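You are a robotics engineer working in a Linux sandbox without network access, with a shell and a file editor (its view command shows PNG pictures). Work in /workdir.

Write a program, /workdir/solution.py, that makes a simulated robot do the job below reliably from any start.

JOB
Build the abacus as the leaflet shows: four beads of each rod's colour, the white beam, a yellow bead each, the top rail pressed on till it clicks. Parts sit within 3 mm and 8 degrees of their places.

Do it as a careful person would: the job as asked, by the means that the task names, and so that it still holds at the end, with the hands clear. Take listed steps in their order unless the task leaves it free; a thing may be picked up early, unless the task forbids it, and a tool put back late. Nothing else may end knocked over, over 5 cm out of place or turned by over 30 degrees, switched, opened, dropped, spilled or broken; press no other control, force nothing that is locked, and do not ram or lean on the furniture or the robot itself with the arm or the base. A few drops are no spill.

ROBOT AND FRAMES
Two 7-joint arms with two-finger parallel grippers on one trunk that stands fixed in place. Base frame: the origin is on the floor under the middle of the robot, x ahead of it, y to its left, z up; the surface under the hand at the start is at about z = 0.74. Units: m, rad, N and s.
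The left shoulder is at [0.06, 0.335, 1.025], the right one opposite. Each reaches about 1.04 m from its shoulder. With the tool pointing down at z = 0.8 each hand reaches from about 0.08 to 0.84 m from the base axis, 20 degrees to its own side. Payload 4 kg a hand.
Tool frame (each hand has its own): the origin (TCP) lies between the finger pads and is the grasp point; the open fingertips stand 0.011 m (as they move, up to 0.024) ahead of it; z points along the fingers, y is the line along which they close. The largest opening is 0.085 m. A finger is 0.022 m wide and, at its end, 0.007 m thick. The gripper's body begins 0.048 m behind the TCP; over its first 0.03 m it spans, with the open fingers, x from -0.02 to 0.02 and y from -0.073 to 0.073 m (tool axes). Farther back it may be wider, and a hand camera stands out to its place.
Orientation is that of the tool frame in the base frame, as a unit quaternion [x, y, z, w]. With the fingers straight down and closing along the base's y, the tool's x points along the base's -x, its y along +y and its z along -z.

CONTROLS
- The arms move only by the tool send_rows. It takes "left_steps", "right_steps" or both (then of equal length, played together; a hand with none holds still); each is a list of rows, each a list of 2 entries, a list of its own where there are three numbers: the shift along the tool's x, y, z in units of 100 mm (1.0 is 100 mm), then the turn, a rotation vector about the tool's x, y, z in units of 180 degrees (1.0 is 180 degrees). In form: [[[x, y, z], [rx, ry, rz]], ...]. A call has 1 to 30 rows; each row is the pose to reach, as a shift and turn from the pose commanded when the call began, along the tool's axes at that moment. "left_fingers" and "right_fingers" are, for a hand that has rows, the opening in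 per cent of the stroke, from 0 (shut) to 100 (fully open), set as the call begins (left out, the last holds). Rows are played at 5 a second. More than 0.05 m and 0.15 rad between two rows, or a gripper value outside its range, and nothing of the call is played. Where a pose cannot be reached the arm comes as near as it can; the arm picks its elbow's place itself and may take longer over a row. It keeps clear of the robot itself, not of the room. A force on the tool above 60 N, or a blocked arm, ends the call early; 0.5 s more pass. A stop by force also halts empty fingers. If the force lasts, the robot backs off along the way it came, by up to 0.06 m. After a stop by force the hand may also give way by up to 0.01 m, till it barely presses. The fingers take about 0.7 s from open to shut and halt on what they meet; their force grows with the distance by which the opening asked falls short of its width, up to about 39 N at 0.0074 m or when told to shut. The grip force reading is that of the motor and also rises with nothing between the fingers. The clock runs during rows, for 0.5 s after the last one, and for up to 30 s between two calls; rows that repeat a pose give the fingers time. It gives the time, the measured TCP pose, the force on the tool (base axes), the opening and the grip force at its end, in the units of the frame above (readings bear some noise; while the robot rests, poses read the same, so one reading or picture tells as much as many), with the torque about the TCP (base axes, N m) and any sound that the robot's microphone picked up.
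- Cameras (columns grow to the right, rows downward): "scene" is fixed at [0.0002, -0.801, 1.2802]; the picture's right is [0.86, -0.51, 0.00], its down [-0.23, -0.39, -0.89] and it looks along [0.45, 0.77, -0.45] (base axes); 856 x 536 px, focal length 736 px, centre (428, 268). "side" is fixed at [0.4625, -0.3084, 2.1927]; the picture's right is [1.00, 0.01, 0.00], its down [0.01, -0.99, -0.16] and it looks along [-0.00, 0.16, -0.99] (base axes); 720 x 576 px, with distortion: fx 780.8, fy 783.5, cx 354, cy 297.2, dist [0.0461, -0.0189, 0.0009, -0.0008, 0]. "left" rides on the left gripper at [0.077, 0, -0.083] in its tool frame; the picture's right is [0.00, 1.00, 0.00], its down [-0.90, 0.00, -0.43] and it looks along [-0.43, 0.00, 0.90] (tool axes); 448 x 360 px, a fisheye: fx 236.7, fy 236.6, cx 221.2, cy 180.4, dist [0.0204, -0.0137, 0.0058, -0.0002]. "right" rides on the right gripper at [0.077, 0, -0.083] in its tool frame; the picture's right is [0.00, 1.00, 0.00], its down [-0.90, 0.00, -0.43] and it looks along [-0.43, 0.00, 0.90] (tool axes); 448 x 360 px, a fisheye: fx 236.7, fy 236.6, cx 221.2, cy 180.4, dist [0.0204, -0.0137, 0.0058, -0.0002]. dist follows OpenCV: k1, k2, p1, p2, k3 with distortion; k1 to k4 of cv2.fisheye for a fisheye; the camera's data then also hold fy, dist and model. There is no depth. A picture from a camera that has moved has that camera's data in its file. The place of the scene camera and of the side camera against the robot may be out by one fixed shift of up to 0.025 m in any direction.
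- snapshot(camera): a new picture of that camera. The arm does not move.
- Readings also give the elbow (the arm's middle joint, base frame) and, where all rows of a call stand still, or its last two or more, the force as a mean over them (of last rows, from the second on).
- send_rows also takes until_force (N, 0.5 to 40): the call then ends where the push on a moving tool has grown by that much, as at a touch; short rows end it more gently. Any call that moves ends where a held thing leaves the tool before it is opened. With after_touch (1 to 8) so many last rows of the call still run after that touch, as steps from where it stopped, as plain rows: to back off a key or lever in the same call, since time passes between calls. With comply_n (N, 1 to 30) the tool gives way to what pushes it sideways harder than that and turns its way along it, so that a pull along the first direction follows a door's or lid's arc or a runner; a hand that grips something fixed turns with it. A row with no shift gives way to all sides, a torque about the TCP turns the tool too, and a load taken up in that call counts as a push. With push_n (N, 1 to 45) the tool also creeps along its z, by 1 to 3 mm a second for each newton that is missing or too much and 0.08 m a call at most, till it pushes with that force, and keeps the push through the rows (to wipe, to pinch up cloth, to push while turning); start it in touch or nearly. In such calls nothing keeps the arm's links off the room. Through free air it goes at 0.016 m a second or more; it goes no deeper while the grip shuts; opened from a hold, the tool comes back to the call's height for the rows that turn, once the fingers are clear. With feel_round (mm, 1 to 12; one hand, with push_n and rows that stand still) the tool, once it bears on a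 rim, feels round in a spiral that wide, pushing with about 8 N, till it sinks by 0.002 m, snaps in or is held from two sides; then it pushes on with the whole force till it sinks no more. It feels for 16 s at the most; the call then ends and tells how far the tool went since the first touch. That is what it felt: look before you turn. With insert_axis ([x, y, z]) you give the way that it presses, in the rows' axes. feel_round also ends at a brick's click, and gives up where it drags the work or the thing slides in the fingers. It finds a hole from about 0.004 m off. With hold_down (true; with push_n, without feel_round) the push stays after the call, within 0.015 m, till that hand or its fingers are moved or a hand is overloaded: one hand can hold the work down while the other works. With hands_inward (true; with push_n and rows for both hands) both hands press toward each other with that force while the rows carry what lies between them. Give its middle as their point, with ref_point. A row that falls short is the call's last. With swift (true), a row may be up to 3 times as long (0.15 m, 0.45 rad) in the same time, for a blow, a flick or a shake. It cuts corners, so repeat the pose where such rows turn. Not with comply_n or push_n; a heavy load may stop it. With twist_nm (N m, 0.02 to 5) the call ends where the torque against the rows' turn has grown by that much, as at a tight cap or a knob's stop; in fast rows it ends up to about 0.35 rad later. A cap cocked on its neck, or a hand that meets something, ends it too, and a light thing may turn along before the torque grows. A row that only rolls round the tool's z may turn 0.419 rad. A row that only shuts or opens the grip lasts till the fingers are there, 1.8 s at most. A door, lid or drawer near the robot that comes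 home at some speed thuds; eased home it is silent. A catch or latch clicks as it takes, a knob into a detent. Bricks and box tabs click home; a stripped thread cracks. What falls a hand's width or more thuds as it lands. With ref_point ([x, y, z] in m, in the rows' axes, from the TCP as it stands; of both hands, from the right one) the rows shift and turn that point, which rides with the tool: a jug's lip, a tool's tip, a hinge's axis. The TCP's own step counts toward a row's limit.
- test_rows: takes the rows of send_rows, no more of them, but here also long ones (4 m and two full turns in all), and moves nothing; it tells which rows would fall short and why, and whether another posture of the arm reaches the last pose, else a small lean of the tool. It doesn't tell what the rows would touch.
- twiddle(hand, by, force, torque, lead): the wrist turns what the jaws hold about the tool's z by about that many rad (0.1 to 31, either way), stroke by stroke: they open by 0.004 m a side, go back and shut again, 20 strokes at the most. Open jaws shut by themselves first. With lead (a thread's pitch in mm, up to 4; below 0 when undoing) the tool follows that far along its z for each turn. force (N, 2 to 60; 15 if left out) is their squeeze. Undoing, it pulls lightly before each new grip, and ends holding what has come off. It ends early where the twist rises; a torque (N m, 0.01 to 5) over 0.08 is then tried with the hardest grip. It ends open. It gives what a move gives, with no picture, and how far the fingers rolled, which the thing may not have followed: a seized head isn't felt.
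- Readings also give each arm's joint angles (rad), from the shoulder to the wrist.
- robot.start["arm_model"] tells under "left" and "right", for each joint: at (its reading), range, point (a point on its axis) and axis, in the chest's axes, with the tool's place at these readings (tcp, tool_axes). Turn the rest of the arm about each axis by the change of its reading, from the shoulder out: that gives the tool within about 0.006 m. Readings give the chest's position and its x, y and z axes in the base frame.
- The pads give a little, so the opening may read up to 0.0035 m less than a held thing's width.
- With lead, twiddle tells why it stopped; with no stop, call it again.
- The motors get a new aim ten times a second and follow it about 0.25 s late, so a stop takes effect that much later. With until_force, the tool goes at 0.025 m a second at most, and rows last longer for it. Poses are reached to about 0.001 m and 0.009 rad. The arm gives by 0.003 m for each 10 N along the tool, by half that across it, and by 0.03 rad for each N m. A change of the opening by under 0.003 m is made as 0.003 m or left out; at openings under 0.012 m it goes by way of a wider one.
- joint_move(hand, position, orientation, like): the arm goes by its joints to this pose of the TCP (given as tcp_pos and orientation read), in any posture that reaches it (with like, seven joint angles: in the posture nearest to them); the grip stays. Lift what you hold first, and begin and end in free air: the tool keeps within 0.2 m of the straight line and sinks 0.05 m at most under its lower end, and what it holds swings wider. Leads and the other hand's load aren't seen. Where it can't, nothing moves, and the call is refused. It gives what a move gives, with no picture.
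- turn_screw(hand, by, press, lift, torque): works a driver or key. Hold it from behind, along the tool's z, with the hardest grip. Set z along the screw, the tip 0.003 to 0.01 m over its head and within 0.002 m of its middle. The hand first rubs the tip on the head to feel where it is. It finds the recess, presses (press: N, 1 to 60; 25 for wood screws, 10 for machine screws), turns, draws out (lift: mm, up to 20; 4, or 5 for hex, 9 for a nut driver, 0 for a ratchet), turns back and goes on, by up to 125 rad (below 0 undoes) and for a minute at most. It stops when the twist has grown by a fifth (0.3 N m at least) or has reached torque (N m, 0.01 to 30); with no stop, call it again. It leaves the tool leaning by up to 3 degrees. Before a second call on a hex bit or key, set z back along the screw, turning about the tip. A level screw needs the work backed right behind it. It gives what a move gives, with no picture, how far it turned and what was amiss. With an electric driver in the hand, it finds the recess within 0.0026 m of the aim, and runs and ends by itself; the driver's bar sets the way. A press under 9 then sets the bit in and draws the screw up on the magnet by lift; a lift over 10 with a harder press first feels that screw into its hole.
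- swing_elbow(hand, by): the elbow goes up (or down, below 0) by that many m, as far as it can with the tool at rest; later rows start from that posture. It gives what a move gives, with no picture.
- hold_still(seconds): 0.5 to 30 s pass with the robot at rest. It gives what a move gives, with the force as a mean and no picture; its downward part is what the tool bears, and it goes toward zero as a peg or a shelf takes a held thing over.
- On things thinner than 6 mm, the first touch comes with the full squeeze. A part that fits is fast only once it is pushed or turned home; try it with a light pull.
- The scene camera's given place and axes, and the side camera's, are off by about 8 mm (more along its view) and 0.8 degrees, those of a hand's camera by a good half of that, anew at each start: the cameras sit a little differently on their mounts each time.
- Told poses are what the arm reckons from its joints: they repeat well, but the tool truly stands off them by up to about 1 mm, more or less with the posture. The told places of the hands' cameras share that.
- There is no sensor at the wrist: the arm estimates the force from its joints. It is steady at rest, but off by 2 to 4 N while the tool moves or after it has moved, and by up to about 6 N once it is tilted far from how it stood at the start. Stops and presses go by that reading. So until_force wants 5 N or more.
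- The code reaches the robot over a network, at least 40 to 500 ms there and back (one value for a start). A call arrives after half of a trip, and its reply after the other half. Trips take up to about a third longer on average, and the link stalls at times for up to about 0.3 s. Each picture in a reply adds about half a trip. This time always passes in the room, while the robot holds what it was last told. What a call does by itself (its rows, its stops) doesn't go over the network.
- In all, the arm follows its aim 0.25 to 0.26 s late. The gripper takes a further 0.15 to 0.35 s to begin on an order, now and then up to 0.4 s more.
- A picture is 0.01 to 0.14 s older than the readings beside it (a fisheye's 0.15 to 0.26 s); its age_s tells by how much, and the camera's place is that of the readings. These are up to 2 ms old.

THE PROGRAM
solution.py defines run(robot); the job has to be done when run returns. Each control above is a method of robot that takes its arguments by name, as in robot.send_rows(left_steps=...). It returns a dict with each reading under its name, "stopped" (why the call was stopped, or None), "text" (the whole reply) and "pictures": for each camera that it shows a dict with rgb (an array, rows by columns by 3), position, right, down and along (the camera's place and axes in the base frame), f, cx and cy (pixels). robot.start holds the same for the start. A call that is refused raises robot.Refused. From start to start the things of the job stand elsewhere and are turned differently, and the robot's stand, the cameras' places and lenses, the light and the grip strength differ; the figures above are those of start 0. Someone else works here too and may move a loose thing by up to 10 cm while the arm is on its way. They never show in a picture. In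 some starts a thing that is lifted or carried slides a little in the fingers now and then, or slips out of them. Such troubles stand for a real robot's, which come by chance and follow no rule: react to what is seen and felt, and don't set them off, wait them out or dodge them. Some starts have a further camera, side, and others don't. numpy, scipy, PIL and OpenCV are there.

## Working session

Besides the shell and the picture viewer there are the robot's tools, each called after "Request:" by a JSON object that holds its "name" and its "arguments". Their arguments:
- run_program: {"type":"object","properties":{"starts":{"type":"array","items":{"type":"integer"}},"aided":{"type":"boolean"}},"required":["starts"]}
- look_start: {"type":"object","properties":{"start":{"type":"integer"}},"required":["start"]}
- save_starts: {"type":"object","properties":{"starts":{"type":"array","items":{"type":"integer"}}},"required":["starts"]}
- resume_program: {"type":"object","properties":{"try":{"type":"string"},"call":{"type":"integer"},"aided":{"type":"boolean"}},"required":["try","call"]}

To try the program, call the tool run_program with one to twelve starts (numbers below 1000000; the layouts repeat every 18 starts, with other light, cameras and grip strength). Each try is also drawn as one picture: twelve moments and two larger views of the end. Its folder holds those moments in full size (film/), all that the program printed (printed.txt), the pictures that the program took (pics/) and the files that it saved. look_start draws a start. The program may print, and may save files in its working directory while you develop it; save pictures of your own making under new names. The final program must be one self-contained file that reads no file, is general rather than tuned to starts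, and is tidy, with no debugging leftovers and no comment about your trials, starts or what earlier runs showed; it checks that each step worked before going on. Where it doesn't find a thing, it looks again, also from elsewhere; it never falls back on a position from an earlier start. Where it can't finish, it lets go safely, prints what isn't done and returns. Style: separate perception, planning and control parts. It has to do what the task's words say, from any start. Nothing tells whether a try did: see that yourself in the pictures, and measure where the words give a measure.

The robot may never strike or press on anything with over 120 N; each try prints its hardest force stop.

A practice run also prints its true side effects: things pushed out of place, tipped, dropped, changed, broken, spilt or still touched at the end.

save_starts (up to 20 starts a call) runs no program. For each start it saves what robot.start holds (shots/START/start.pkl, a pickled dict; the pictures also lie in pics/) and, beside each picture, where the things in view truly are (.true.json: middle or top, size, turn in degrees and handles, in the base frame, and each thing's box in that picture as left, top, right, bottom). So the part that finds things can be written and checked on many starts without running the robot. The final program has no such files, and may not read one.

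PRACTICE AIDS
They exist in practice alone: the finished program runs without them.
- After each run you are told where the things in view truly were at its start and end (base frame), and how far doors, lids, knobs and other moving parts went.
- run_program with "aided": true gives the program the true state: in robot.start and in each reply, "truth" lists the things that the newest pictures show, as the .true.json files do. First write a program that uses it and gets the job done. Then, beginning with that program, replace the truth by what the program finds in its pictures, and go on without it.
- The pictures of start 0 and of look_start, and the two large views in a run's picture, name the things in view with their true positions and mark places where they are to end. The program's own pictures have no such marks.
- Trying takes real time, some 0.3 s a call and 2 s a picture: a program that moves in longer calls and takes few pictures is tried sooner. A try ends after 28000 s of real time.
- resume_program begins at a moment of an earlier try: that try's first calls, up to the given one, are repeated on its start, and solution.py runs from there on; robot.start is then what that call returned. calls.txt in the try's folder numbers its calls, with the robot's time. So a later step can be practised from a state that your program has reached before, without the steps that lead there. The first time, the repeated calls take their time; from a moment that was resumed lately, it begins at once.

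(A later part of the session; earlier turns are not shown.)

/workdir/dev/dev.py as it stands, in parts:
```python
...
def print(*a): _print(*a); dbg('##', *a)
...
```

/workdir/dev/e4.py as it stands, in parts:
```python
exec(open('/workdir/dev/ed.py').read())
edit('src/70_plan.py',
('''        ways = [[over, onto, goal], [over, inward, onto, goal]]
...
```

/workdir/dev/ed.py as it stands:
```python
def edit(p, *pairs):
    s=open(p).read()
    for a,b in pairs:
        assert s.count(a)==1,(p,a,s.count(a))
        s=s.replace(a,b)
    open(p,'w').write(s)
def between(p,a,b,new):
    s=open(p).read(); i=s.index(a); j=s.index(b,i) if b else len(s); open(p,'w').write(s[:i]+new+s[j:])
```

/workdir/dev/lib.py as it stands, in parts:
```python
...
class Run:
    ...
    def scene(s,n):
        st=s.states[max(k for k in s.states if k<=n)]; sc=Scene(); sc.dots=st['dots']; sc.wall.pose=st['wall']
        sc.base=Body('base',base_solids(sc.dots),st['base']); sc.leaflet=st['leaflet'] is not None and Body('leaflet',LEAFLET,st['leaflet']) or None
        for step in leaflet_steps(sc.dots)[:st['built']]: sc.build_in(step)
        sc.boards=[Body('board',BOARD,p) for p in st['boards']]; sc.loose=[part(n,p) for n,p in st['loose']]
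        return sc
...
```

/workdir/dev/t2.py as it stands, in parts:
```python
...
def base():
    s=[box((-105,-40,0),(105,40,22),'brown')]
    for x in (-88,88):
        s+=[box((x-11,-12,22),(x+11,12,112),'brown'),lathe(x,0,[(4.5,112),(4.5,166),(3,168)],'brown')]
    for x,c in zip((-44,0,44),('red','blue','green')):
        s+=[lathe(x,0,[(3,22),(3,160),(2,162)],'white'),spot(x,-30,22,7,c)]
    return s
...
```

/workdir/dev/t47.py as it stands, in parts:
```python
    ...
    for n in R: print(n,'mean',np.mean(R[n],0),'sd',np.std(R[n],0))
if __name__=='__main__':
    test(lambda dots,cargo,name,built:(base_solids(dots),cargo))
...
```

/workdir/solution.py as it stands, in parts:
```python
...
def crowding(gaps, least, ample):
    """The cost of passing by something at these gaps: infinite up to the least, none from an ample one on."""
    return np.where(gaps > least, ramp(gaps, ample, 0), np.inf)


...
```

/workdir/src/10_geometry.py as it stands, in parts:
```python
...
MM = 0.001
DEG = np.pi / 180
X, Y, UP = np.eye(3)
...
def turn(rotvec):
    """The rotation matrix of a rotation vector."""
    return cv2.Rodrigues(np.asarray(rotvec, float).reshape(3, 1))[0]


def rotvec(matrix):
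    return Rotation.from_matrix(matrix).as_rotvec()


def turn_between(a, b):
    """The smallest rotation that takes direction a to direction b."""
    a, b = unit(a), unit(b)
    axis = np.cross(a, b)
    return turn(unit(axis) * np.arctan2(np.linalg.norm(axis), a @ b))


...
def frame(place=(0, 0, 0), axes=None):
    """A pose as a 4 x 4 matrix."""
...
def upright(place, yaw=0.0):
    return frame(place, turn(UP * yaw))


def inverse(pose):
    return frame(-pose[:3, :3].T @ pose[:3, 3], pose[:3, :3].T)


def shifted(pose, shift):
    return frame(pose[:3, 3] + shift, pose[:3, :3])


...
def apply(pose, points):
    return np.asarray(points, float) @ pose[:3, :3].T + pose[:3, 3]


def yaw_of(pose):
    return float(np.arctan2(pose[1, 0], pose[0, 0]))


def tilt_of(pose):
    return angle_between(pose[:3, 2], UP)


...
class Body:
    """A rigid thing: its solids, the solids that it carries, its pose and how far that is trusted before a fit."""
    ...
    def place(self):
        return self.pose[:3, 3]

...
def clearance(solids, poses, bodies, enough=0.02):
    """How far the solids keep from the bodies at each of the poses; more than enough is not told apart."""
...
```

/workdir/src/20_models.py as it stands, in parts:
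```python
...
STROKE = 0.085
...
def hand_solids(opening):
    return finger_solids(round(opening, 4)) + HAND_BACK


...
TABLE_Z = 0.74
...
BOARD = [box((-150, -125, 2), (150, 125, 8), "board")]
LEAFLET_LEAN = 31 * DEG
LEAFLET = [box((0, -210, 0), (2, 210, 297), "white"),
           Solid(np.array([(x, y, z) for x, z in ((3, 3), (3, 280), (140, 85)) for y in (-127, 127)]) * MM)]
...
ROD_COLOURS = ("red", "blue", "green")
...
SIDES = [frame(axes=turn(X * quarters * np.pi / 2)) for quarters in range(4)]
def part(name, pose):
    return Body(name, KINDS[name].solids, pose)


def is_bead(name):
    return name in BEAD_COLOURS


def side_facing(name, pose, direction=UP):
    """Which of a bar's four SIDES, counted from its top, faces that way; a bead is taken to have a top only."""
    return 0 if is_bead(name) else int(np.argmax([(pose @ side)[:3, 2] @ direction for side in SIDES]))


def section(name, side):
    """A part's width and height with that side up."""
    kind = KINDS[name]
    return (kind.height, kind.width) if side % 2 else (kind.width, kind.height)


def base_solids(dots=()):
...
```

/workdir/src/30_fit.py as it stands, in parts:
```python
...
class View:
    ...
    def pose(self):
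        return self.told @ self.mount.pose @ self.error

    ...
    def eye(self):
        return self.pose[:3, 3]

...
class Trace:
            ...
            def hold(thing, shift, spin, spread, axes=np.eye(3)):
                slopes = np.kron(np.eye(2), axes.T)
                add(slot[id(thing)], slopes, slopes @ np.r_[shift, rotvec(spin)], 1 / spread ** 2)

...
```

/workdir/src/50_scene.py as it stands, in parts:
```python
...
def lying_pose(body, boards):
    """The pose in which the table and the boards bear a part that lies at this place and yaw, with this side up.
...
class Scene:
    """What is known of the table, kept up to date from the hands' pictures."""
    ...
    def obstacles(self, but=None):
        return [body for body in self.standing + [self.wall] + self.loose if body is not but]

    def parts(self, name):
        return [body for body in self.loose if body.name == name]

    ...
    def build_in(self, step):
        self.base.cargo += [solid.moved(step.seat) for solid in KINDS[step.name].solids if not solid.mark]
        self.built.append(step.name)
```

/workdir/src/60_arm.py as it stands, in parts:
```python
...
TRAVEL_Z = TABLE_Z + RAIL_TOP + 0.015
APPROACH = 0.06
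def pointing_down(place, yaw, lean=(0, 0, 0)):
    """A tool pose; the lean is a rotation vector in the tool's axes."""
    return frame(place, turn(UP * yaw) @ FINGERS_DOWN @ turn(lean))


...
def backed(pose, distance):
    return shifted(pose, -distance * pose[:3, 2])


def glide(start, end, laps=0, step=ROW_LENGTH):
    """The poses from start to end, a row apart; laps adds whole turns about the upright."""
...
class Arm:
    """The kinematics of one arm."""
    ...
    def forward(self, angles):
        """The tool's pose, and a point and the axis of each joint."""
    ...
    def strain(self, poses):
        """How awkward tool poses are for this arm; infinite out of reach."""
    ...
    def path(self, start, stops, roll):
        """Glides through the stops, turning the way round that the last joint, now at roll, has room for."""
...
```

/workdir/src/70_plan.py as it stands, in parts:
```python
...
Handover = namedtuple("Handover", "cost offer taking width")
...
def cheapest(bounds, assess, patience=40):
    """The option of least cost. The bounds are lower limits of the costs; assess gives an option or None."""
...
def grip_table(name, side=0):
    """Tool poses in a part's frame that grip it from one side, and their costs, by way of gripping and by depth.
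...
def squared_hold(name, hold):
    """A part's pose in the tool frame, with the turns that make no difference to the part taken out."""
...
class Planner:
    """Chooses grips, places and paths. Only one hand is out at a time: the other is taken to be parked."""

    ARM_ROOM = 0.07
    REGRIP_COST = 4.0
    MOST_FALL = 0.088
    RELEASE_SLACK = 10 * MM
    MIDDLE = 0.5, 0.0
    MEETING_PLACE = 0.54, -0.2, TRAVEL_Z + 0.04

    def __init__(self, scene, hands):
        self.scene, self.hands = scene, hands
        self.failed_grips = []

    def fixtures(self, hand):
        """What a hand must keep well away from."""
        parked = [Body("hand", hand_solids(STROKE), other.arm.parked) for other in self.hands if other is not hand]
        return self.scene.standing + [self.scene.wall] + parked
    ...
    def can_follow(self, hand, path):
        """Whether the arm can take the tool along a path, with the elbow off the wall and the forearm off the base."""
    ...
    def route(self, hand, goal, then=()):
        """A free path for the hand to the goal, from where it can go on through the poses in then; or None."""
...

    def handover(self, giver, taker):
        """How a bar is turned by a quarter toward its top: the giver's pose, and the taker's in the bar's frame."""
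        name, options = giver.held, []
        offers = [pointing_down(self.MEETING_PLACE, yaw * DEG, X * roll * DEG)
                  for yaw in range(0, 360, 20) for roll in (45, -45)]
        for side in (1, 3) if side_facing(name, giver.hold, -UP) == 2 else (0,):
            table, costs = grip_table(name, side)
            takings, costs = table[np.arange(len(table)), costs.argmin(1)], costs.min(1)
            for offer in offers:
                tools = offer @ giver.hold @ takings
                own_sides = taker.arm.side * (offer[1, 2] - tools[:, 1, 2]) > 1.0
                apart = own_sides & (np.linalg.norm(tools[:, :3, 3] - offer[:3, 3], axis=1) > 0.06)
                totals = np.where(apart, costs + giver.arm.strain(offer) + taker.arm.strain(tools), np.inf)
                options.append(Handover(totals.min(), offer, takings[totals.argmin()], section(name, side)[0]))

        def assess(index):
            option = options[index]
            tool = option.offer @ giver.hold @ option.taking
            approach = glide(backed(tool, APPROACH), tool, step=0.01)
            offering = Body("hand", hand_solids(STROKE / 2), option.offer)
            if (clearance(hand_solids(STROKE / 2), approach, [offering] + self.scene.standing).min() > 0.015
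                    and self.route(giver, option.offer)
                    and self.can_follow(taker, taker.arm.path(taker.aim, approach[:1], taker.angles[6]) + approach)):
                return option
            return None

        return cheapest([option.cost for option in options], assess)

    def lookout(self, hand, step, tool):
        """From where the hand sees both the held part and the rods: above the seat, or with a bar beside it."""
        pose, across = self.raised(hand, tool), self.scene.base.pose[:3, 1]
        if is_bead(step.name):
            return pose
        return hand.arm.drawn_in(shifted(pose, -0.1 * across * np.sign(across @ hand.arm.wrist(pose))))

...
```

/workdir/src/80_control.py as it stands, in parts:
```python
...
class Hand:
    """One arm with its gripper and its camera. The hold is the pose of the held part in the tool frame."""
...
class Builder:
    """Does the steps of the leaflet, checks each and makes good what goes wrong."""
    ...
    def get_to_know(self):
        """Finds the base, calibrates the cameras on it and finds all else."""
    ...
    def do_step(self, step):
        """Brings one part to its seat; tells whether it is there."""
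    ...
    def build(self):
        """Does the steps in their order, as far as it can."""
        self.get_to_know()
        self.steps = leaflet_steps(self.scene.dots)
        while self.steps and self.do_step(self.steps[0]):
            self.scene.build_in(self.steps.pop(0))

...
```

```bash
cd /workdir && cat > dev/t58.py <<'E'
exec(open('/workdir/dev/lib.py').read())
for d in sorted(glob.glob('/workdir/runs/02[012]*'),key=lambda d:int(d.split('start')[1])%18):
    S=pickle.load(open(d+'/states.pkl','rb')); st=next(S[k] for k in sorted(S) if S[k]['loose'])
    f=lambda p:f'({p[0,3]:.2f},{p[1,3]:.2f},{yaw_of(p)/DEG:.0f})'
    print(int(d.split('start')[1])%18,os.path.basename(d),'base',f(st['base']),'leaf',f(st['leaflet']),'wall',st['wall'][1,3].round(2),'boards',*map(f,st['boards']),*[n+f(p) for n,p in st['loose'] if not is_bead(n)])
E
python dev/t58.py | awk '!s[$1]++'
```

```text
0 022_start36 base (0.56,-0.05,140) leaf (0.78,-0.04,0) wall 0.57 boards (0.62,0.24,-0) (0.62,-0.30,-0) beam(0.66,-0.30,-88) rail(0.72,-0.28,-83)
1 022_start37 base (0.57,-0.04,-148) leaf (0.82,-0.03,-0) wall 0.57 boards (0.67,0.24,0) (0.67,-0.30,-0) beam(0.70,-0.30,-88) rail(0.76,-0.26,89)
2 022_start38 base (0.61,0.02,-168) leaf (0.87,0.02,-0) wall 0.62 boards (0.72,0.29,-0) (0.72,-0.25,-0) beam(0.75,-0.30,-85) rail(0.82,-0.25,88)
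3 020_start21 base (0.55,-0.01,-161) leaf (0.82,-0.03,0) wall 0.57 boards (0.67,0.24,0) (0.65,-0.29,6) beam(0.68,-0.40,-84) rail(0.75,-0.28,-86)
4 020_start22 base (0.56,-0.05,-178) leaf (0.83,-0.04,1) wall 0.56 boards (0.67,0.24,0) (0.67,-0.30,0) beam(0.70,-0.30,-88) rail(0.80,-0.39,-74)
5 020_start23 base (0.60,0.00,-162) leaf (0.84,-0.03,0) wall 0.57 boards (0.67,0.24,-0) (0.67,-0.30,-0) beam(0.70,-0.33,-85) rail(0.76,-0.25,79)
6 022_start42 base (0.59,0.04,-19) leaf (0.83,0.02,0) wall 0.62 boards (0.67,0.29,0) (0.66,-0.26,1) beam(0.69,-0.26,-88) rail(0.83,-0.32,-95)
7 021_start25 base (0.56,-0.03,174) leaf (0.82,-0.03,-0) wall 0.57 boards (0.67,0.24,0) (0.67,-0.30,-0) beam(0.70,-0.30,-88) rail(0.77,-0.30,-92)
8 021_start26 base (0.55,0.04,33) leaf (0.78,0.04,-0) wall 0.62 boards (0.62,0.29,0) (0.62,-0.25,0) beam(0.65,-0.25,-88) rail(0.72,-0.25,-92)
9 021_start27 base (0.64,0.03,145) leaf (0.82,0.02,-0) wall 0.62 boards (0.67,0.29,0) (0.67,-0.25,-0) beam(0.70,-0.25,-88) rail(0.77,-0.25,-92)
10 021_start28 base (0.53,0.06,-67) leaf (0.78,0.06,0) wall 0.67 boards (0.61,0.35,-2) (0.62,-0.20,-0) beam(0.65,-0.20,-88) rail(0.72,-0.20,-92)
11 021_start29 base (0.63,0.04,-17) leaf (0.83,0.05,0) wall 0.67 boards (0.67,0.34,-0) (0.65,-0.20,-5) beam(0.68,-0.21,87) rail(0.75,-0.21,83)
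12 021_start30 base (0.53,-0.08,164) leaf (0.77,-0.03,-0) wall 0.57 boards (0.62,0.24,0) (0.62,-0.30,-0) beam(0.66,-0.30,-88) rail(0.72,-0.30,88)
13 021_start31 base (0.65,0.08,69) leaf (0.78,0.06,0) wall 0.67 boards (0.62,0.34,-0) (0.62,-0.20,-0) beam(0.66,-0.24,-82) rail(0.72,-0.20,-92)
14 021_start32 base (0.60,-0.03,-24) leaf (0.82,-0.03,-0) wall 0.57 boards (0.67,0.24,0) (0.67,-0.30,-0) beam(0.70,-0.30,-88) rail(0.77,-0.20,-77)
15 020_start33 base (0.54,0.07,54) leaf (0.77,0.07,-0) wall 0.67 boards (0.62,0.34,-0) (0.62,-0.20,-0) beam(0.66,-0.20,-88) rail(0.72,-0.28,-84)
16 022_start34 base (0.55,-0.10,31) leaf (0.78,-0.09,1) wall 0.55 boards (0.62,0.19,-0) (0.62,-0.35,-0) beam(0.66,-0.35,-88) rail(0.71,-0.22,-84)
17 022_start35 base (0.59,0.03,-5) leaf (0.78,0.09,-2) wall 0.62 boards (0.61,0.28,4) (0.62,-0.25,-0) beam(0.66,-0.25,-88) rail(0.72,-0.20,-83)
```

```bash
cd /workdir && cat > dev/t60.py <<'E'
"""Runs the control and planning code on random layouts with a kinematic stand-in and perfect sight."""
exec(open('/workdir/dev/lib.py').read())
START=pickle.load(open('/workdir/shots/0/start.pkl','rb'))
def layout(seed):
    g=np.random.default_rng(seed); ox=g.choice([0,0,.05,.05,.1]); oy=g.choice([-.05,0,0,.05,.05,.1]); sc=Scene()
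    sc.dots=ROD_COLOURS; sc.wall.pose=frame(Y*max(0.55,0.57+oy))
    sc.leaflet=Body('leaflet',LEAFLET,upright((0.775+ox,-0.03+oy+g.uniform(-.03,.03),0.745))@frame(axes=turn(Y*LEAFLET_LEAN)))
    sc.boards=[Body('board',BOARD,upright((0.62+ox,y+oy,TABLE_Z),g.normal(0,2*DEG))) for y in (0.24,-0.30)]
    while True:
        sc.base=Body('base',base_solids(sc.dots),upright((0.55+ox*0.7+g.uniform(-.04,.08),-0.03+oy+g.uniform(-.05,.05),TABLE_Z),g.uniform(-np.pi,np.pi)))
        if clearance(sc.base.bulk,[sc.base.pose],sc.boards+[sc.leaflet])[0]>0.003: break
    def put(name,draw,gap):
        while True:
            x,y,yaw=draw(); b=part(name,upright((x,y,0.757),yaw)); b.pose=lying_pose(b,sc.boards)
            if is_bead(name):
                for bd in sc.boards:
                    l=apply(inverse(bd.pose),b.place); out=np.abs(l[:2])-[.15,.125]; k=out.argmax()
                    if -0.004<out[k]<0.018:
                        n=bd.pose[:3,k]*np.sign(l[k]); t=np.interp(out[k],[-.004,.003,.012,.018],[20,30,25,5])*DEG
                        b.pose=frame((x,y,0.753),turn_between(UP,UP*np.cos(t)+n*np.sin(t)))
            elif tilt_of(b.pose)>5*DEG: continue
            if clearance(b.bulk,[b.pose],sc.obstacles())[0]>gap: sc.loose.append(b); return
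    j=g.choice([0.1,1])
    put('beam',lambda:(0.655+ox+j*g.uniform(-.03,.03),-0.3+oy+j*g.uniform(-.1,.1),(90+j*g.uniform(-15,15))*DEG),0.005)
    put('rail',lambda:(min(0.83,0.72+ox+j*g.uniform(-.03,.06)),-0.3+oy+j*g.uniform(-.1,.1),(90+j*g.uniform(-18,18))*DEG),0.005)
    for c,n in (('red',4),('blue',4),('green',4),('yellow',3)):
        for _ in range(n):
            put(c,lambda:((g.uniform(.31,.78)+ox,g.uniform(.09,.43)+oy,0) if g.random()<.6 else (g.uniform(.31,.72)+ox,-g.uniform(.14,.45)+oy,0)),0.01)
    return sc
def track(h,goal):
    a=h.angles.copy()
    for _ in range(10):
        tool,points,axes=h.arm.forward(a); e=np.r_[goal[:3,3]-tool[:3,3],rotvec(goal[:3,:3]@tool[:3,:3].T)]
        if np.abs(e).max()<0.3*MM: break
        J=np.vstack([np.cross(axes,tool[:3,3]-points).T,axes.T]); a=a+J.T@np.linalg.solve(J@J.T+1e-6*np.eye(6),e)
    else: return False
    if np.any((a<h.arm.limits[:,0])|(a>h.arm.limits[:,1])): return False
    h.angles=a; h.pose=h.aim=goal; return True
EV=[]
def play(h,path,fingers=None,**k):
    if fingers is not None and not h.held: h.opening=fingers
    for p in path:
        EV.append('row')
        if not track(h,p): EV.append('short'); return False
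    return True
def unwind(h):
    h.angles=np.array(Arm.EASY_POSTURE); h.pose=h.aim=h.arm.forward(h.angles)[0]
    assert play(h,glide(h.pose,h.arm.parked)); EV.append('unwind')
Hand.play=play; Hand.unwind=unwind; Hand.lift_elbow=lambda h:None; Hand.look=lambda h:None
def look(b,h,screens=()): h.hold_is_sure=True; return None,[]
Builder.look=look; Scene.review=lambda *a:None; Scene.still_there=lambda *a:True; Scene.shows_seated=lambda *a:True
Scene.search=Scene.take_stock=Scene.place_base=lambda *a:None
_grasp=Builder.grasp
def grasp(b,g):
    h=g.hand; h.set_fingers=lambda o:setattr(h,'opening',o or g.width); _grasp(b,g)
    if not is_bead(g.body.name): h.hold=squared_hold(g.body.name,inverse(h.pose)@g.body.pose)
    if g.cost>5: EV.append(f'{g.body.name}:{g.cost:.0f}')
Builder.grasp=grasp
_drag=Builder.drag
def drag(b,p): _drag(b,p); p.body.pose=shifted(p.body.pose,p.shift); p.body.pose=lying_pose(p.body,b.scene.boards); EV.append('drag')
Builder.drag=drag
_press=Builder.press_home
def press(b,h): _press(b,h); h.clicks=1
Builder.press_home=press
_put=Builder.put_down
def put_down(b,h,s): n=EV.count('row'); _put(b,h,s); EV.append(f'regrip {s.name} {EV.count("row")-n}')
Builder.put_down=put_down
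def make(seed):
    class R: start=START; Refused=RuntimeError
    b=Builder(R); b.scene=b.planner.scene=layout(seed); b.get_to_know=lambda:[h.unwind() for h in b.hands]; return b
if __name__=='__main__':
  _print=print
  for seed in eval(sys.argv[1]):
    b=make(seed); EV.clear(); msgs=[]; print=lambda *a:msgs.append(a[0]); t=time.process_time()
    try: b.build()
    except Mishap as m: msgs.append('GIVE UP '+str(m))
    p=b.scene.base.pose
    _print(seed,'OK' if not b.steps else 'FAIL '+b.steps[0].title,f'base {p[0,3]:.2f} {p[1,3]:.2f} {yaw_of(p)/DEG:.0f}',f'{time.process_time()-t:.0f}s',{k:v for k,v in Counter(EV).items()},dict(Counter(msgs)) or '',flush=True)
E
(OMP_NUM_THREADS=1 timeout 570 python dev/t60.py 'range(0,100,2)' > /tmp/k0.txt 2>&1 &); OMP_NUM_THREADS=1 timeout 570 python dev/t60.py 'range(1,100,2)' > /tmp/k1.txt 2>&1; sort -n /tmp/k0.txt /tmp/k1.txt | cut -c1-330
```

```text
0 OK base 0.68 0.06 38 92s {'row': 1427, 'unwind': 3, 'rail:7': 1, 'regrip rail 38': 1} 
1 OK base 0.58 0.01 118 63s {'row': 1352, 'unwind': 2} 
2 OK base 0.65 -0.01 -112 52s {'row': 1456, 'unwind': 2, 'rail:6': 1, 'regrip rail 33': 1} 
3 OK base 0.59 -0.09 -8 38s {'row': 1350, 'unwind': 3, 'red:9': 1, 'rail:6': 1, 'regrip rail 45': 1} 
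4 OK base 0.62 0.06 109 57s {'row': 1420, 'unwind': 2, 'rail:5': 1, 'regrip rail 47': 1} 
5 OK base 0.55 0.01 -33 62s {'row': 1224, 'unwind': 2} 
6 OK base 0.63 0.00 65 53s {'row': 1289, 'unwind': 3} 
7 OK base 0.62 0.06 -178 43s {'row': 1420, 'unwind': 2, 'rail:6': 1, 'regrip rail 38': 1} 
8 OK base 0.65 -0.04 -22 55s {'row': 1303, 'unwind': 2} 
9 OK base 0.66 0.02 -23 62s {'row': 1453, 'unwind': 2, 'rail:6': 1, 'regrip rail 48': 1} 
10 OK base 0.65 0.06 164 70s {'row': 1309, 'unwind': 2} 
11 OK base 0.53 -0.04 -155 61s {'row': 1251, 'unwind': 3, 'green:7': 1} 
12 OK base 0.59 -0.06 61 91s {'row': 1405, 'unwind': 2, 'rail:5': 1, 'regrip rail 43': 1} 
13 OK base 0.58 0.11 175 36s {'row': 1305, 'unwind': 2, 'rail:7': 1, 'regrip rail 36': 1} 
14 OK base 0.59 0.02 94 63s {'row': 1303, 'unwind': 2} 
15 OK base 0.62 0.02 171 56s {'row': 1321, 'unwind': 2, 'rail:6': 1, 'regrip rail 49': 1} 
17 OK base 0.57 0.06 -26 74s {'row': 1294, 'unwind': 3} 
19 OK base 0.58 -0.01 101 60s {'row': 1353, 'unwind': 2} 
```

```bash
cd /workdir && (OMP_NUM_THREADS=1 OPENBLAS_NUM_THREADS=1 python dev/t60.py 'range(20,180,2)' > /tmp/k0.txt 2>&1 &); OMP_NUM_THREADS=1 OPENBLAS_NUM_THREADS=1 python dev/t60.py 'range(21,180,2)' > /tmp/k1.txt 2>&1; echo done
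```

```text
Still running in the background as job /tmp/bash_jobs.1000/7025b87f5100 (pid 6974).
```

```bash
cd /workdir && cat /tmp/k0.txt /tmp/k1.txt | wc -l; sort -n /tmp/k0.txt /tmp/k1.txt | grep -E "FAIL|short|drag|\} \{|Error|Trace|:[0-9][0-9]'" | cut -c1-400
```

```text
30
```

```bash
sleep 570; cat /tmp/k0.txt /tmp/k1.txt | wc -l
```

```text
44
```

```bash
sleep 570; cat /tmp/k0.txt /tmp/k1.txt | wc -l
```

```text
57
```

```bash
sleep 570; cat /tmp/k0.txt /tmp/k1.txt | wc -l
```

```text
70
```

```bash
sleep 570; cat /tmp/k0.txt /tmp/k1.txt | wc -l; sort -n /tmp/k0.txt /tmp/k1.txt | grep -E "FAIL|short|drag|\} \{|Error|Trace|:[0-9][0-9]'" | cut -c1-400
```

```text
82
72 OK base 0.67 0.05 26 76s {'row': 1487, 'unwind': 3, 'drag': 1, 'rail:7': 1, 'regrip rail 49': 1} {'yellow bead on the green rod: it lay where no hand could grip it.': 1}
```

```bash
cd /workdir && pkill -f t60.py; cat > dev/t61.py <<'E'
"""One step with the part dropped anywhere."""
exec(open('/workdir/dev/t60.py').read().split("if __name__")[0])
def measure(b,h,views): h.hold_is_sure=True; return part(h.held,h.pose@h.hold)
Builder.measure_hold=measure
_ho=Builder.hand_over
def ho(b,h): _ho(b,h); EV.append('handover')
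Builder.hand_over=ho
def dropped(seed,mode):
    b=make(seed); sc=b.scene; g=np.random.default_rng(seed+10**6); b.get_to_know()
    k=g.choice([12,16]) if mode=='bar' else g.choice([3,7,11,15])
    for s in b.steps[:k]:
        sc.build_in(s); sc.loose.remove(sc.parts(s.name)[0])
    step=b.steps[k]; body=sc.parts(step.name)[0]; sc.loose.remove(body); origin=body.place
    while True:
        at=origin+(sc.base.place-origin)*g.uniform(0.2,1); 
        if mode=='bar': pose=upright(at*[1,1,0]+[*g.normal(0,0.04,2),0.755],g.uniform(-np.pi,np.pi))@SIDES[g.choice([0,0,1,3,2 if k==16 else 0])]
        else: pose=upright(at*[1,1,0]+[*g.normal(0,0.13,2),0.755])
        body.pose=pose; body.pose=lying_pose(body,sc.boards)
        if clearance(body.bulk,[body.pose],sc.obstacles())[0]>0.0005 and 0.18<body.place[0]<1.05 and abs(body.place[1])<sc.wall.place[1]: break
    sc.loose.append(body); b.steps=b.steps[k:]; return b,body,step
if __name__=='__main__':
  _print=print
  for seed in eval(sys.argv[1]):
    b,body,step=dropped(seed,sys.argv[2]); EV.clear(); msgs=[]; print=lambda *a:msgs.append(a[0].split(': ')[-1]); t=time.process_time()
    where=f'{step.name} at {body.place[:2]} rel {apply(inverse(b.scene.base.pose),body.place)[:2]} yaw {yaw_of(body.pose)/DEG:.0f} side {side_facing(body.name,body.pose)} gap {clearance(body.bulk,[body.pose],[b.scene.base],0.3)[0]/MM:.0f} {clearance(body.bulk,[body.pose],[b.scene.leaflet],0.3)[0]/MM:.0f}'
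    Builder.is_seated=lambda b,h,s:not b.scene.parts(s.name) or len(b.scene.parts(s.name))<sum(x.name==s.name for x in b.steps)
    try: ok=b.do_step(step)
    except Mishap as m: ok=False; msgs.append('GIVE UP '+str(m))
    _print(seed,'OK' if ok else 'FAIL',where,f'{time.process_time()-t:.0f}s',{k:v for k,v in Counter(EV).items() if k not in('row','unwind')},dict(Counter(msgs)) or '',flush=True)
E
export OMP_NUM_THREADS=1 OPENBLAS_NUM_THREADS=1; (timeout 570 python dev/t61.py 'range(300)' bar > /tmp/k0.txt 2>&1 &); timeout 570 python dev/t61.py 'range(300)' bead > /tmp/k1.txt 2>&1; wc -l /tmp/k[01].txt; grep -v " OK " /tmp/k0.txt /tmp/k1.txt | cut -c1-300
```

```text
  135 /tmp/k0.txt
  269 /tmp/k1.txt
  404 total
/tmp/k0.txt:2 FAIL rail at [ 0.72 -0.23] rel [0.18 0.15] yaw 87 side 3 gap 67 124 22s {} {'the hands find no way to turn it over.': 20}
/tmp/k0.txt:5 FAIL rail at [ 0.69 -0.09] rel [ 0.17 -0.01] yaw -145 side 2 gap 39 35 3s {'rail:5': 2, 'handover': 1} {'the hands find no way to turn it over.': 19}
/tmp/k0.txt:9 FAIL rail at [ 0.77 -0.09] rel [ 0.15 -0.06] yaw -113 side 2 gap 31 8 16s {'rail:5': 1} {'the hands find no way to turn it over.': 20}
/tmp/k0.txt:27 FAIL rail at [0.66 0.1 ] rel [-0.04 -0.05] yaw -176 side 3 gap 2 11 4s {} {'none that a hand can grip is known, looking again.': 2, 'GIVE UP none is found that a hand can grip': 1}
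/tmp/k0.txt:43 FAIL rail at [ 0.73 -0.19] rel [-0.18 -0.11] yaw -94 side 1 gap 70 69 21s {} {'the hands find no way to turn it over.': 20}
/tmp/k0.txt:44 FAIL rail at [ 0.73 -0.19] rel [ 0.02 -0.19] yaw -149 side 1 gap 124 1 19s {} {'the hands find no way to turn it over.': 20}
/tmp/k0.txt:56 FAIL rail at [ 0.63 -0.12] rel [-0.03 -0.13] yaw -1 side 3 gap 12 38 12s {} {'the hands find no way to turn it over.': 20}
/tmp/k0.txt:66 FAIL beam at [ 0.64 -0.1 ] rel [ 0.01 -0.14] yaw -92 side 1 gap 2 220 26s {} {'the hands find no way to turn it over.': 20}
/tmp/k0.txt:73 FAIL rail at [ 0.77 -0.11] rel [-0.03  0.14] yaw -23 side 2 gap 8 5 16s {} {'the hands find no way to turn it over.': 20}
/tmp/k0.txt:82 FAIL beam at [ 0.66 -0.09] rel [-0.15  0.05] yaw 22 side 1 gap 42 57 8s {'beam:5': 1} {'the hands find no way to turn it over.': 20}
/tmp/k0.txt:84 FAIL beam at [ 0.7  -0.22] rel [0.26 0.01] yaw -146 side 1 gap 128 34 22s {} {'the hands find no way to turn it over.': 20}
/tmp/k0.txt:86 FAIL rail at [ 0.74 -0.14] rel [-0.16  0.15] yaw 29 side 2 gap 105 39 17s {} {'the hands find no way to turn it over.': 20}
/tmp/k0.txt:88 FAIL beam at [ 0.66 -0.18] rel [-0.03  0.14] yaw 74 side 3 gap 17 114 24s {} {'the hands find no way to turn it over.': 20}
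/tmp/k0.txt:95 FAIL rail at [ 0.71 -0.13] rel [0.06 0.18] yaw -149 side 1 gap 98 20 21s {} {'the hands find no way to turn it over.': 20}
/tmp/k0.txt:99 FAIL rail at [ 0.84 -0.25] rel [0.31 0.12] yaw -170 side 1 gap 194 40 6s {'rail:6': 1} {'the hands find no way to turn it over.': 20}
```

```bash
cd /workdir && cat > dev/t62.py <<'E'
exec(open('/workdir/dev/t61.py').read().split("if __name__=='__main__':\n  _print")[0])
_print=print
for seed in eval(sys.argv[1]):
    b,body,step=dropped(seed,'bar'); print=lambda *a:None; b.TRIES=2; b.do_step(step); print=_print
    giver=next(h for h in b.hands if h.held); taker=next(h for h in b.hands if h is not giver); P=b.planner; name=giver.held
    print(seed,giver.name,name,'side',side_facing(name,giver.hold,-UP),'hold',giver.hold[:3,3]/MM,'bar x in tool',giver.hold[:3,0],'q',giver.angles,giver.pose[:3,3])
    why=Counter()
    offers=[pointing_down(P.MEETING_PLACE,yaw*DEG,X*roll*DEG) for yaw in range(0,360,20) for roll in (45,-45)]
    for side in (1,3) if side_facing(name,giver.hold,-UP)==2 else (0,):
        table,costs=grip_table(name,side); takings,costs=table[np.arange(len(table)),costs.argmin(1)],costs.min(1)
        for offer in offers:
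            tools=offer@giver.hold@takings
            own=taker.arm.side*(offer[1,2]-tools[:,1,2])>1.0; apart=own&(np.linalg.norm(tools[:,:3,3]-offer[:3,3],axis=1)>0.06)
            tot=np.where(apart,costs+giver.arm.strain(offer)+taker.arm.strain(tools),np.inf)
            if not np.isfinite(tot.min()): why['inf']+=1; continue
            tool=tools[tot.argmin()]; app=glide(backed(tool,APPROACH),tool,step=0.01)
            c=clearance(hand_solids(STROKE/2),app,[Body('hand',hand_solids(STROKE/2),offer)]+b.scene.standing).min()
            why[(round(c/MM),bool(P.route(giver,offer)),P.can_follow(taker,taker.arm.path(taker.aim,app[:1],taker.angles[6])+app))]+=1
    print('   ',dict(why))
E
python dev/t62.py '[2,5,9,43,44,56,66,73,82,84,86,88,95,99]'
```

```text
2 right rail side 3 hold [-10.     0.    12.95] bar x in tool [ 1. -0.  0.] q [ 0.08  1.08 -0.24  0.78  0.22  1.3   1.25] [ 0.72 -0.22  0.83]
    {'inf': 29, (20, False, True): 4, (20, True, False): 2, (12, True, True): 1}
5 left rail side 1 hold [-29.34   0.     6.71] bar x in tool [ 0.98 -0.    0.21] q [ 0.38  1.   -0.35  0.84 -0.55  0.99  0.18] [ 0.61 -0.22  0.98]
    {(12, False, True): 2, 'inf': 31, (11, False, False): 1, (5, True, True): 1, (12, True, True): 1}
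9 right rail side 2 hold [-9.78  0.   17.56] bar x in tool [-0.98 -0.   -0.21] q [ 0.21  1.23 -0.25  0.45  0.08  1.34  0.87] [ 0.77 -0.09  0.84]
    {'inf': 58, (12, False, True): 3, (20, False, True): 2, (20, True, False): 3, (12, True, True): 5, (12, True, False): 1}
43 right rail side 1 hold [-10.     0.    12.95] bar x in tool [-1.  0.  0.] q [ 0.15  1.14 -0.24  0.65  0.23  1.38  1.19] [ 0.73 -0.18  0.83]
    {'inf': 29, (20, False, True): 4, (20, True, False): 2, (12, True, True): 1}
44 right rail side 1 hold [-10.    -0.    12.95] bar x in tool [-1. -0. -0.] q [ 0.23  1.18 -0.07  0.54  0.15  1.44  0.26] [ 0.74 -0.18  0.83]
    {'inf': 29, (20, False, True): 4, (20, True, False): 2, (12, True, True): 1}
56 right rail side 3 hold [-10.     0.    12.95] bar x in tool [ 1. -0.  0.] q [ 0.47  1.01  0.    0.95  0.25  1.3  -0.58] [ 0.64 -0.12  0.83]
    {'inf': 29, (20, False, True): 4, (20, True, False): 1, (13, True, True): 1, (11, True, True): 1}
66 right beam side 1 hold [-10.   0.  13.] bar x in tool [-1.  0.  0.] q [ 0.26  0.96 -0.3   1.06  0.26  1.16  0.99] [ 0.64 -0.09  0.83]
    {'inf': 29, (20, False, True): 4, (20, True, False): 2, (12, True, True): 1}
73 right rail side 2 hold [-9.78  0.   17.56] bar x in tool [ 0.98 -0.    0.21] q [ 0.37  1.17  0.1   0.57  0.05  1.24 -0.76] [ 0.78 -0.12  0.83]
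    {'inf': 58, (20, True, False): 3, (12, True, False): 1, (12, True, True): 5, (20, False, True): 2, (12, False, True): 3}
82 right beam side 1 hold [-9.78 -0.   13.92] bar x in tool [ 0.98 -0.    0.21] q [ 0.32  0.87 -0.11  1.23  0.11  0.84 -0.06] [ 0.67 -0.09  0.84]
    {'inf': 29, (20, True, False): 1, (12, True, False): 1, (12, True, True): 4, (20, False, True): 1}
84 right beam side 1 hold [-10.   0.  13.] bar x in tool [-1. -0.  0.] q [ 0.14  1.03 -0.1   0.86  0.09  1.25  0.37] [ 0.71 -0.21  0.83]
    {'inf': 29, (20, False, True): 4, (20, True, False): 2, (12, True, True): 1}
86 right rail side 2 hold [-9.78  0.   17.56] bar x in tool [0.98 0.   0.21] q [ 0.21  1.01 -0.12  0.94  0.06  1.    0.21] [ 0.74 -0.13  0.84]
    {'inf': 58, (20, True, False): 3, (12, True, False): 1, (12, True, True): 5, (20, False, True): 2, (12, False, True): 3}
88 right beam side 3 hold [-10.   0.  13.] bar x in tool [ 1. -0.  0.] q [ 0.16  0.95 -0.23  1.07  0.21  1.15  0.91] [ 0.66 -0.17  0.83]
    {'inf': 29, (20, False, True): 4, (20, True, False): 2, (12, True, True): 1}
95 right rail side 1 hold [-10.     0.    12.95] bar x in tool [-1. -0.  0.] q [ 0.27  1.15 -0.1   0.6   0.09  1.39  0.22] [ 0.72 -0.13  0.83]
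    {'inf': 29, (20, False, True): 4, (20, True, False): 2, (12, True, True): 1}
99 right rail side 1 hold [-9.14 -0.   13.38] bar x in tool [-0.91 -0.   -0.41] q [ 0.08  1.06 -0.03  0.88 -0.02  0.79  0.09] [ 0.84 -0.25  0.84]
    {'inf': 29, (9, False, True): 3, (13, False, True): 1, (20, True, False): 2, (5, True, True): 1}
```

```bash
cd /workdir && python - <<'E'
import sys
sys.path.insert(0,'dev')
from ed import *
edit('src/70_plan.py',
('''    MEETING_PLACE = 0.54, -0.2, TRAVEL_Z + 0.04
''','''    MEETING_PLACES = (0.54, -0.2), (0.46, -0.14), (0.6, -0.12)
'''))
between('src/70_plan.py','    def handover(self','    def lookout(','''    def handover(self, giver, taker):
        """How a bar is turned by a quarter toward its top: the giver's pose, and the taker's in the bar's frame."""
        name, solids, options = giver.held, hand_solids(STROKE / 2), []
        offers = [(0.5 * rank, pointing_down((x, y, TRAVEL_Z + 0.04), yaw * DEG, X * roll * DEG))
                  for rank, (x, y) in enumerate(self.MEETING_PLACES) for yaw in range(0, 360, 20) for roll in (45, -45)]
        for side in (1, 3) if side_facing(name, giver.hold, -UP) == 2 else (0,):
            table, costs = grip_table(name, side)
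            takings, costs = table[np.arange(len(table)), costs.argmin(1)], costs.min(1)
            costs += crowding(clearance(solids, giver.hold @ takings, [Body("hand", solids, frame())]), 0.015, 0.02)
            for extra, offer in offers:
                tools = offer @ giver.hold @ takings
                own_sides = taker.arm.side * (offer[1, 2] - tools[:, 1, 2]) > 1.0
                totals = np.where(own_sides, extra + costs + giver.arm.strain(offer) + taker.arm.strain(tools), np.inf)
                options.append(Handover(totals.min(), offer, takings[totals.argmin()], section(name, side)[0]))

        def assess(index):
            option = options[index]
            tool = option.offer @ giver.hold @ option.taking
            approach = glide(backed(tool, APPROACH), tool, step=0.01)
            if (clearance(solids, approach, [Body("hand", solids, option.offer)] + self.scene.standing).min() > 0.015
                    and self.route(giver, option.offer)
                    and self.can_follow(taker, taker.arm.path(taker.aim, approach[:1], taker.angles[6]) + approach)):
                return option
            return None

        return cheapest([option.cost for option in options], assess)

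''')
E
export OMP_NUM_THREADS=1 OPENBLAS_NUM_THREADS=1; timeout 570 python dev/t61.py '[2,5,9,43,44,56,66,73,82,84,86,88,95,99]' bar | cut -c1-250; grep -h "handover" runs/0*/debug.txt | cut -c1-200
```

```text
2 OK rail at [ 0.72 -0.23] rel [0.18 0.15] yaw 87 side 3 gap 67 124 4s {'rail:5': 1, 'handover': 1} 
5 OK rail at [ 0.69 -0.09] rel [ 0.17 -0.01] yaw -145 side 2 gap 39 35 4s {'rail:5': 1, 'handover': 2} 
9 OK rail at [ 0.77 -0.09] rel [ 0.15 -0.06] yaw -113 side 2 gap 31 8 4s {'rail:5': 1, 'handover': 2, 'regrip rail 74': 1} 
43 OK rail at [ 0.73 -0.19] rel [-0.18 -0.11] yaw -94 side 1 gap 70 69 4s {'rail:5': 1, 'handover': 1} 
44 OK rail at [ 0.73 -0.19] rel [ 0.02 -0.19] yaw -149 side 1 gap 124 1 4s {'rail:5': 1, 'handover': 1} 
56 OK rail at [ 0.63 -0.12] rel [-0.03 -0.13] yaw -1 side 3 gap 12 38 4s {'rail:5': 1, 'handover': 1} 
66 OK beam at [ 0.64 -0.1 ] rel [ 0.01 -0.14] yaw -92 side 1 gap 2 220 5s {'beam:5': 1, 'handover': 1} 
73 OK rail at [ 0.77 -0.11] rel [-0.03  0.14] yaw -23 side 2 gap 8 5 5s {'handover': 2, 'regrip rail 68': 1} 
82 OK beam at [ 0.66 -0.09] rel [-0.15  0.05] yaw 22 side 1 gap 42 57 2s {'beam:5': 1, 'handover': 1} 
84 OK beam at [ 0.7  -0.22] rel [0.26 0.01] yaw -146 side 1 gap 128 34 3s {'beam:5': 1, 'handover': 1} 
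86 OK rail at [ 0.74 -0.14] rel [-0.16  0.15] yaw 29 side 2 gap 105 39 3s {'handover': 2} 
88 OK beam at [ 0.66 -0.18] rel [-0.03  0.14] yaw 74 side 3 gap 17 114 3s {'handover': 1} 
95 OK rail at [ 0.71 -0.13] rel [0.06 0.18] yaw -149 side 1 gap 98 20 3s {'rail:5': 1, 'handover': 1} 
99 OK rail at [ 0.84 -0.25] rel [0.31 0.12] yaw -170 side 1 gap 194 40 2s {'rail:6': 2, 'handover': 1} 
    handover 0.4s 4.44 [420.   0. 970.] yaw 40.0 tilt 135.0 taking [-66.5   0.   16.3] yaw 180.0 tilt 168.0
    handover 0.1s 4.55 [420.   0. 970.] yaw 20.0 tilt 135.0 taking [-70.    0.   16.6] yaw 180.0 tilt 180.0
    handover 0.8s 2.84 [ 540. -200.  970.] yaw -160.0 tilt 135.0 taking [10.  12.9 -0. ] yaw 0.0 tilt 90.0
    handover 0.1s 2.84 [ 540. -200.  970.] yaw -160.0 tilt 135.0 taking [10.  12.9 -0. ] yaw 0.0 tilt 90.0
    handover 0.1s 2.84 [ 540. -200.  970.] yaw -160.0 tilt 135.0 taking [10.  12.9 -0. ] yaw 0.0 tilt 90.0
    handover 0.1s 2.84 [ 540. -200.  970.] yaw -160.0 tilt 135.0 taking [10.  12.9 -0. ] yaw 0.0 tilt 90.0
    handover 0.3s 4.21 [ 540. -200.  970.] yaw -140.0 tilt 135.0 taking [-50.    0.   16.6] yaw 180.0 tilt 180.0
    handover 0.1s 4.21 [ 540. -200.  970.] yaw 40.0 tilt 135.0 taking [50.  -0.  16.6] yaw -0.0 tilt 180.0
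    handover 0.6s 4.21 [ 540. -200.  970.] yaw 40.0 tilt 135.0 taking [-50.  -12.9   0. ] yaw 180.0 tilt 90.0
    handover 0.4s 3.81 [ 540. -200.  970.] yaw 20.0 tilt 135.0 taking [10.  -0.  16.6] yaw -0.0 tilt 180.0
```

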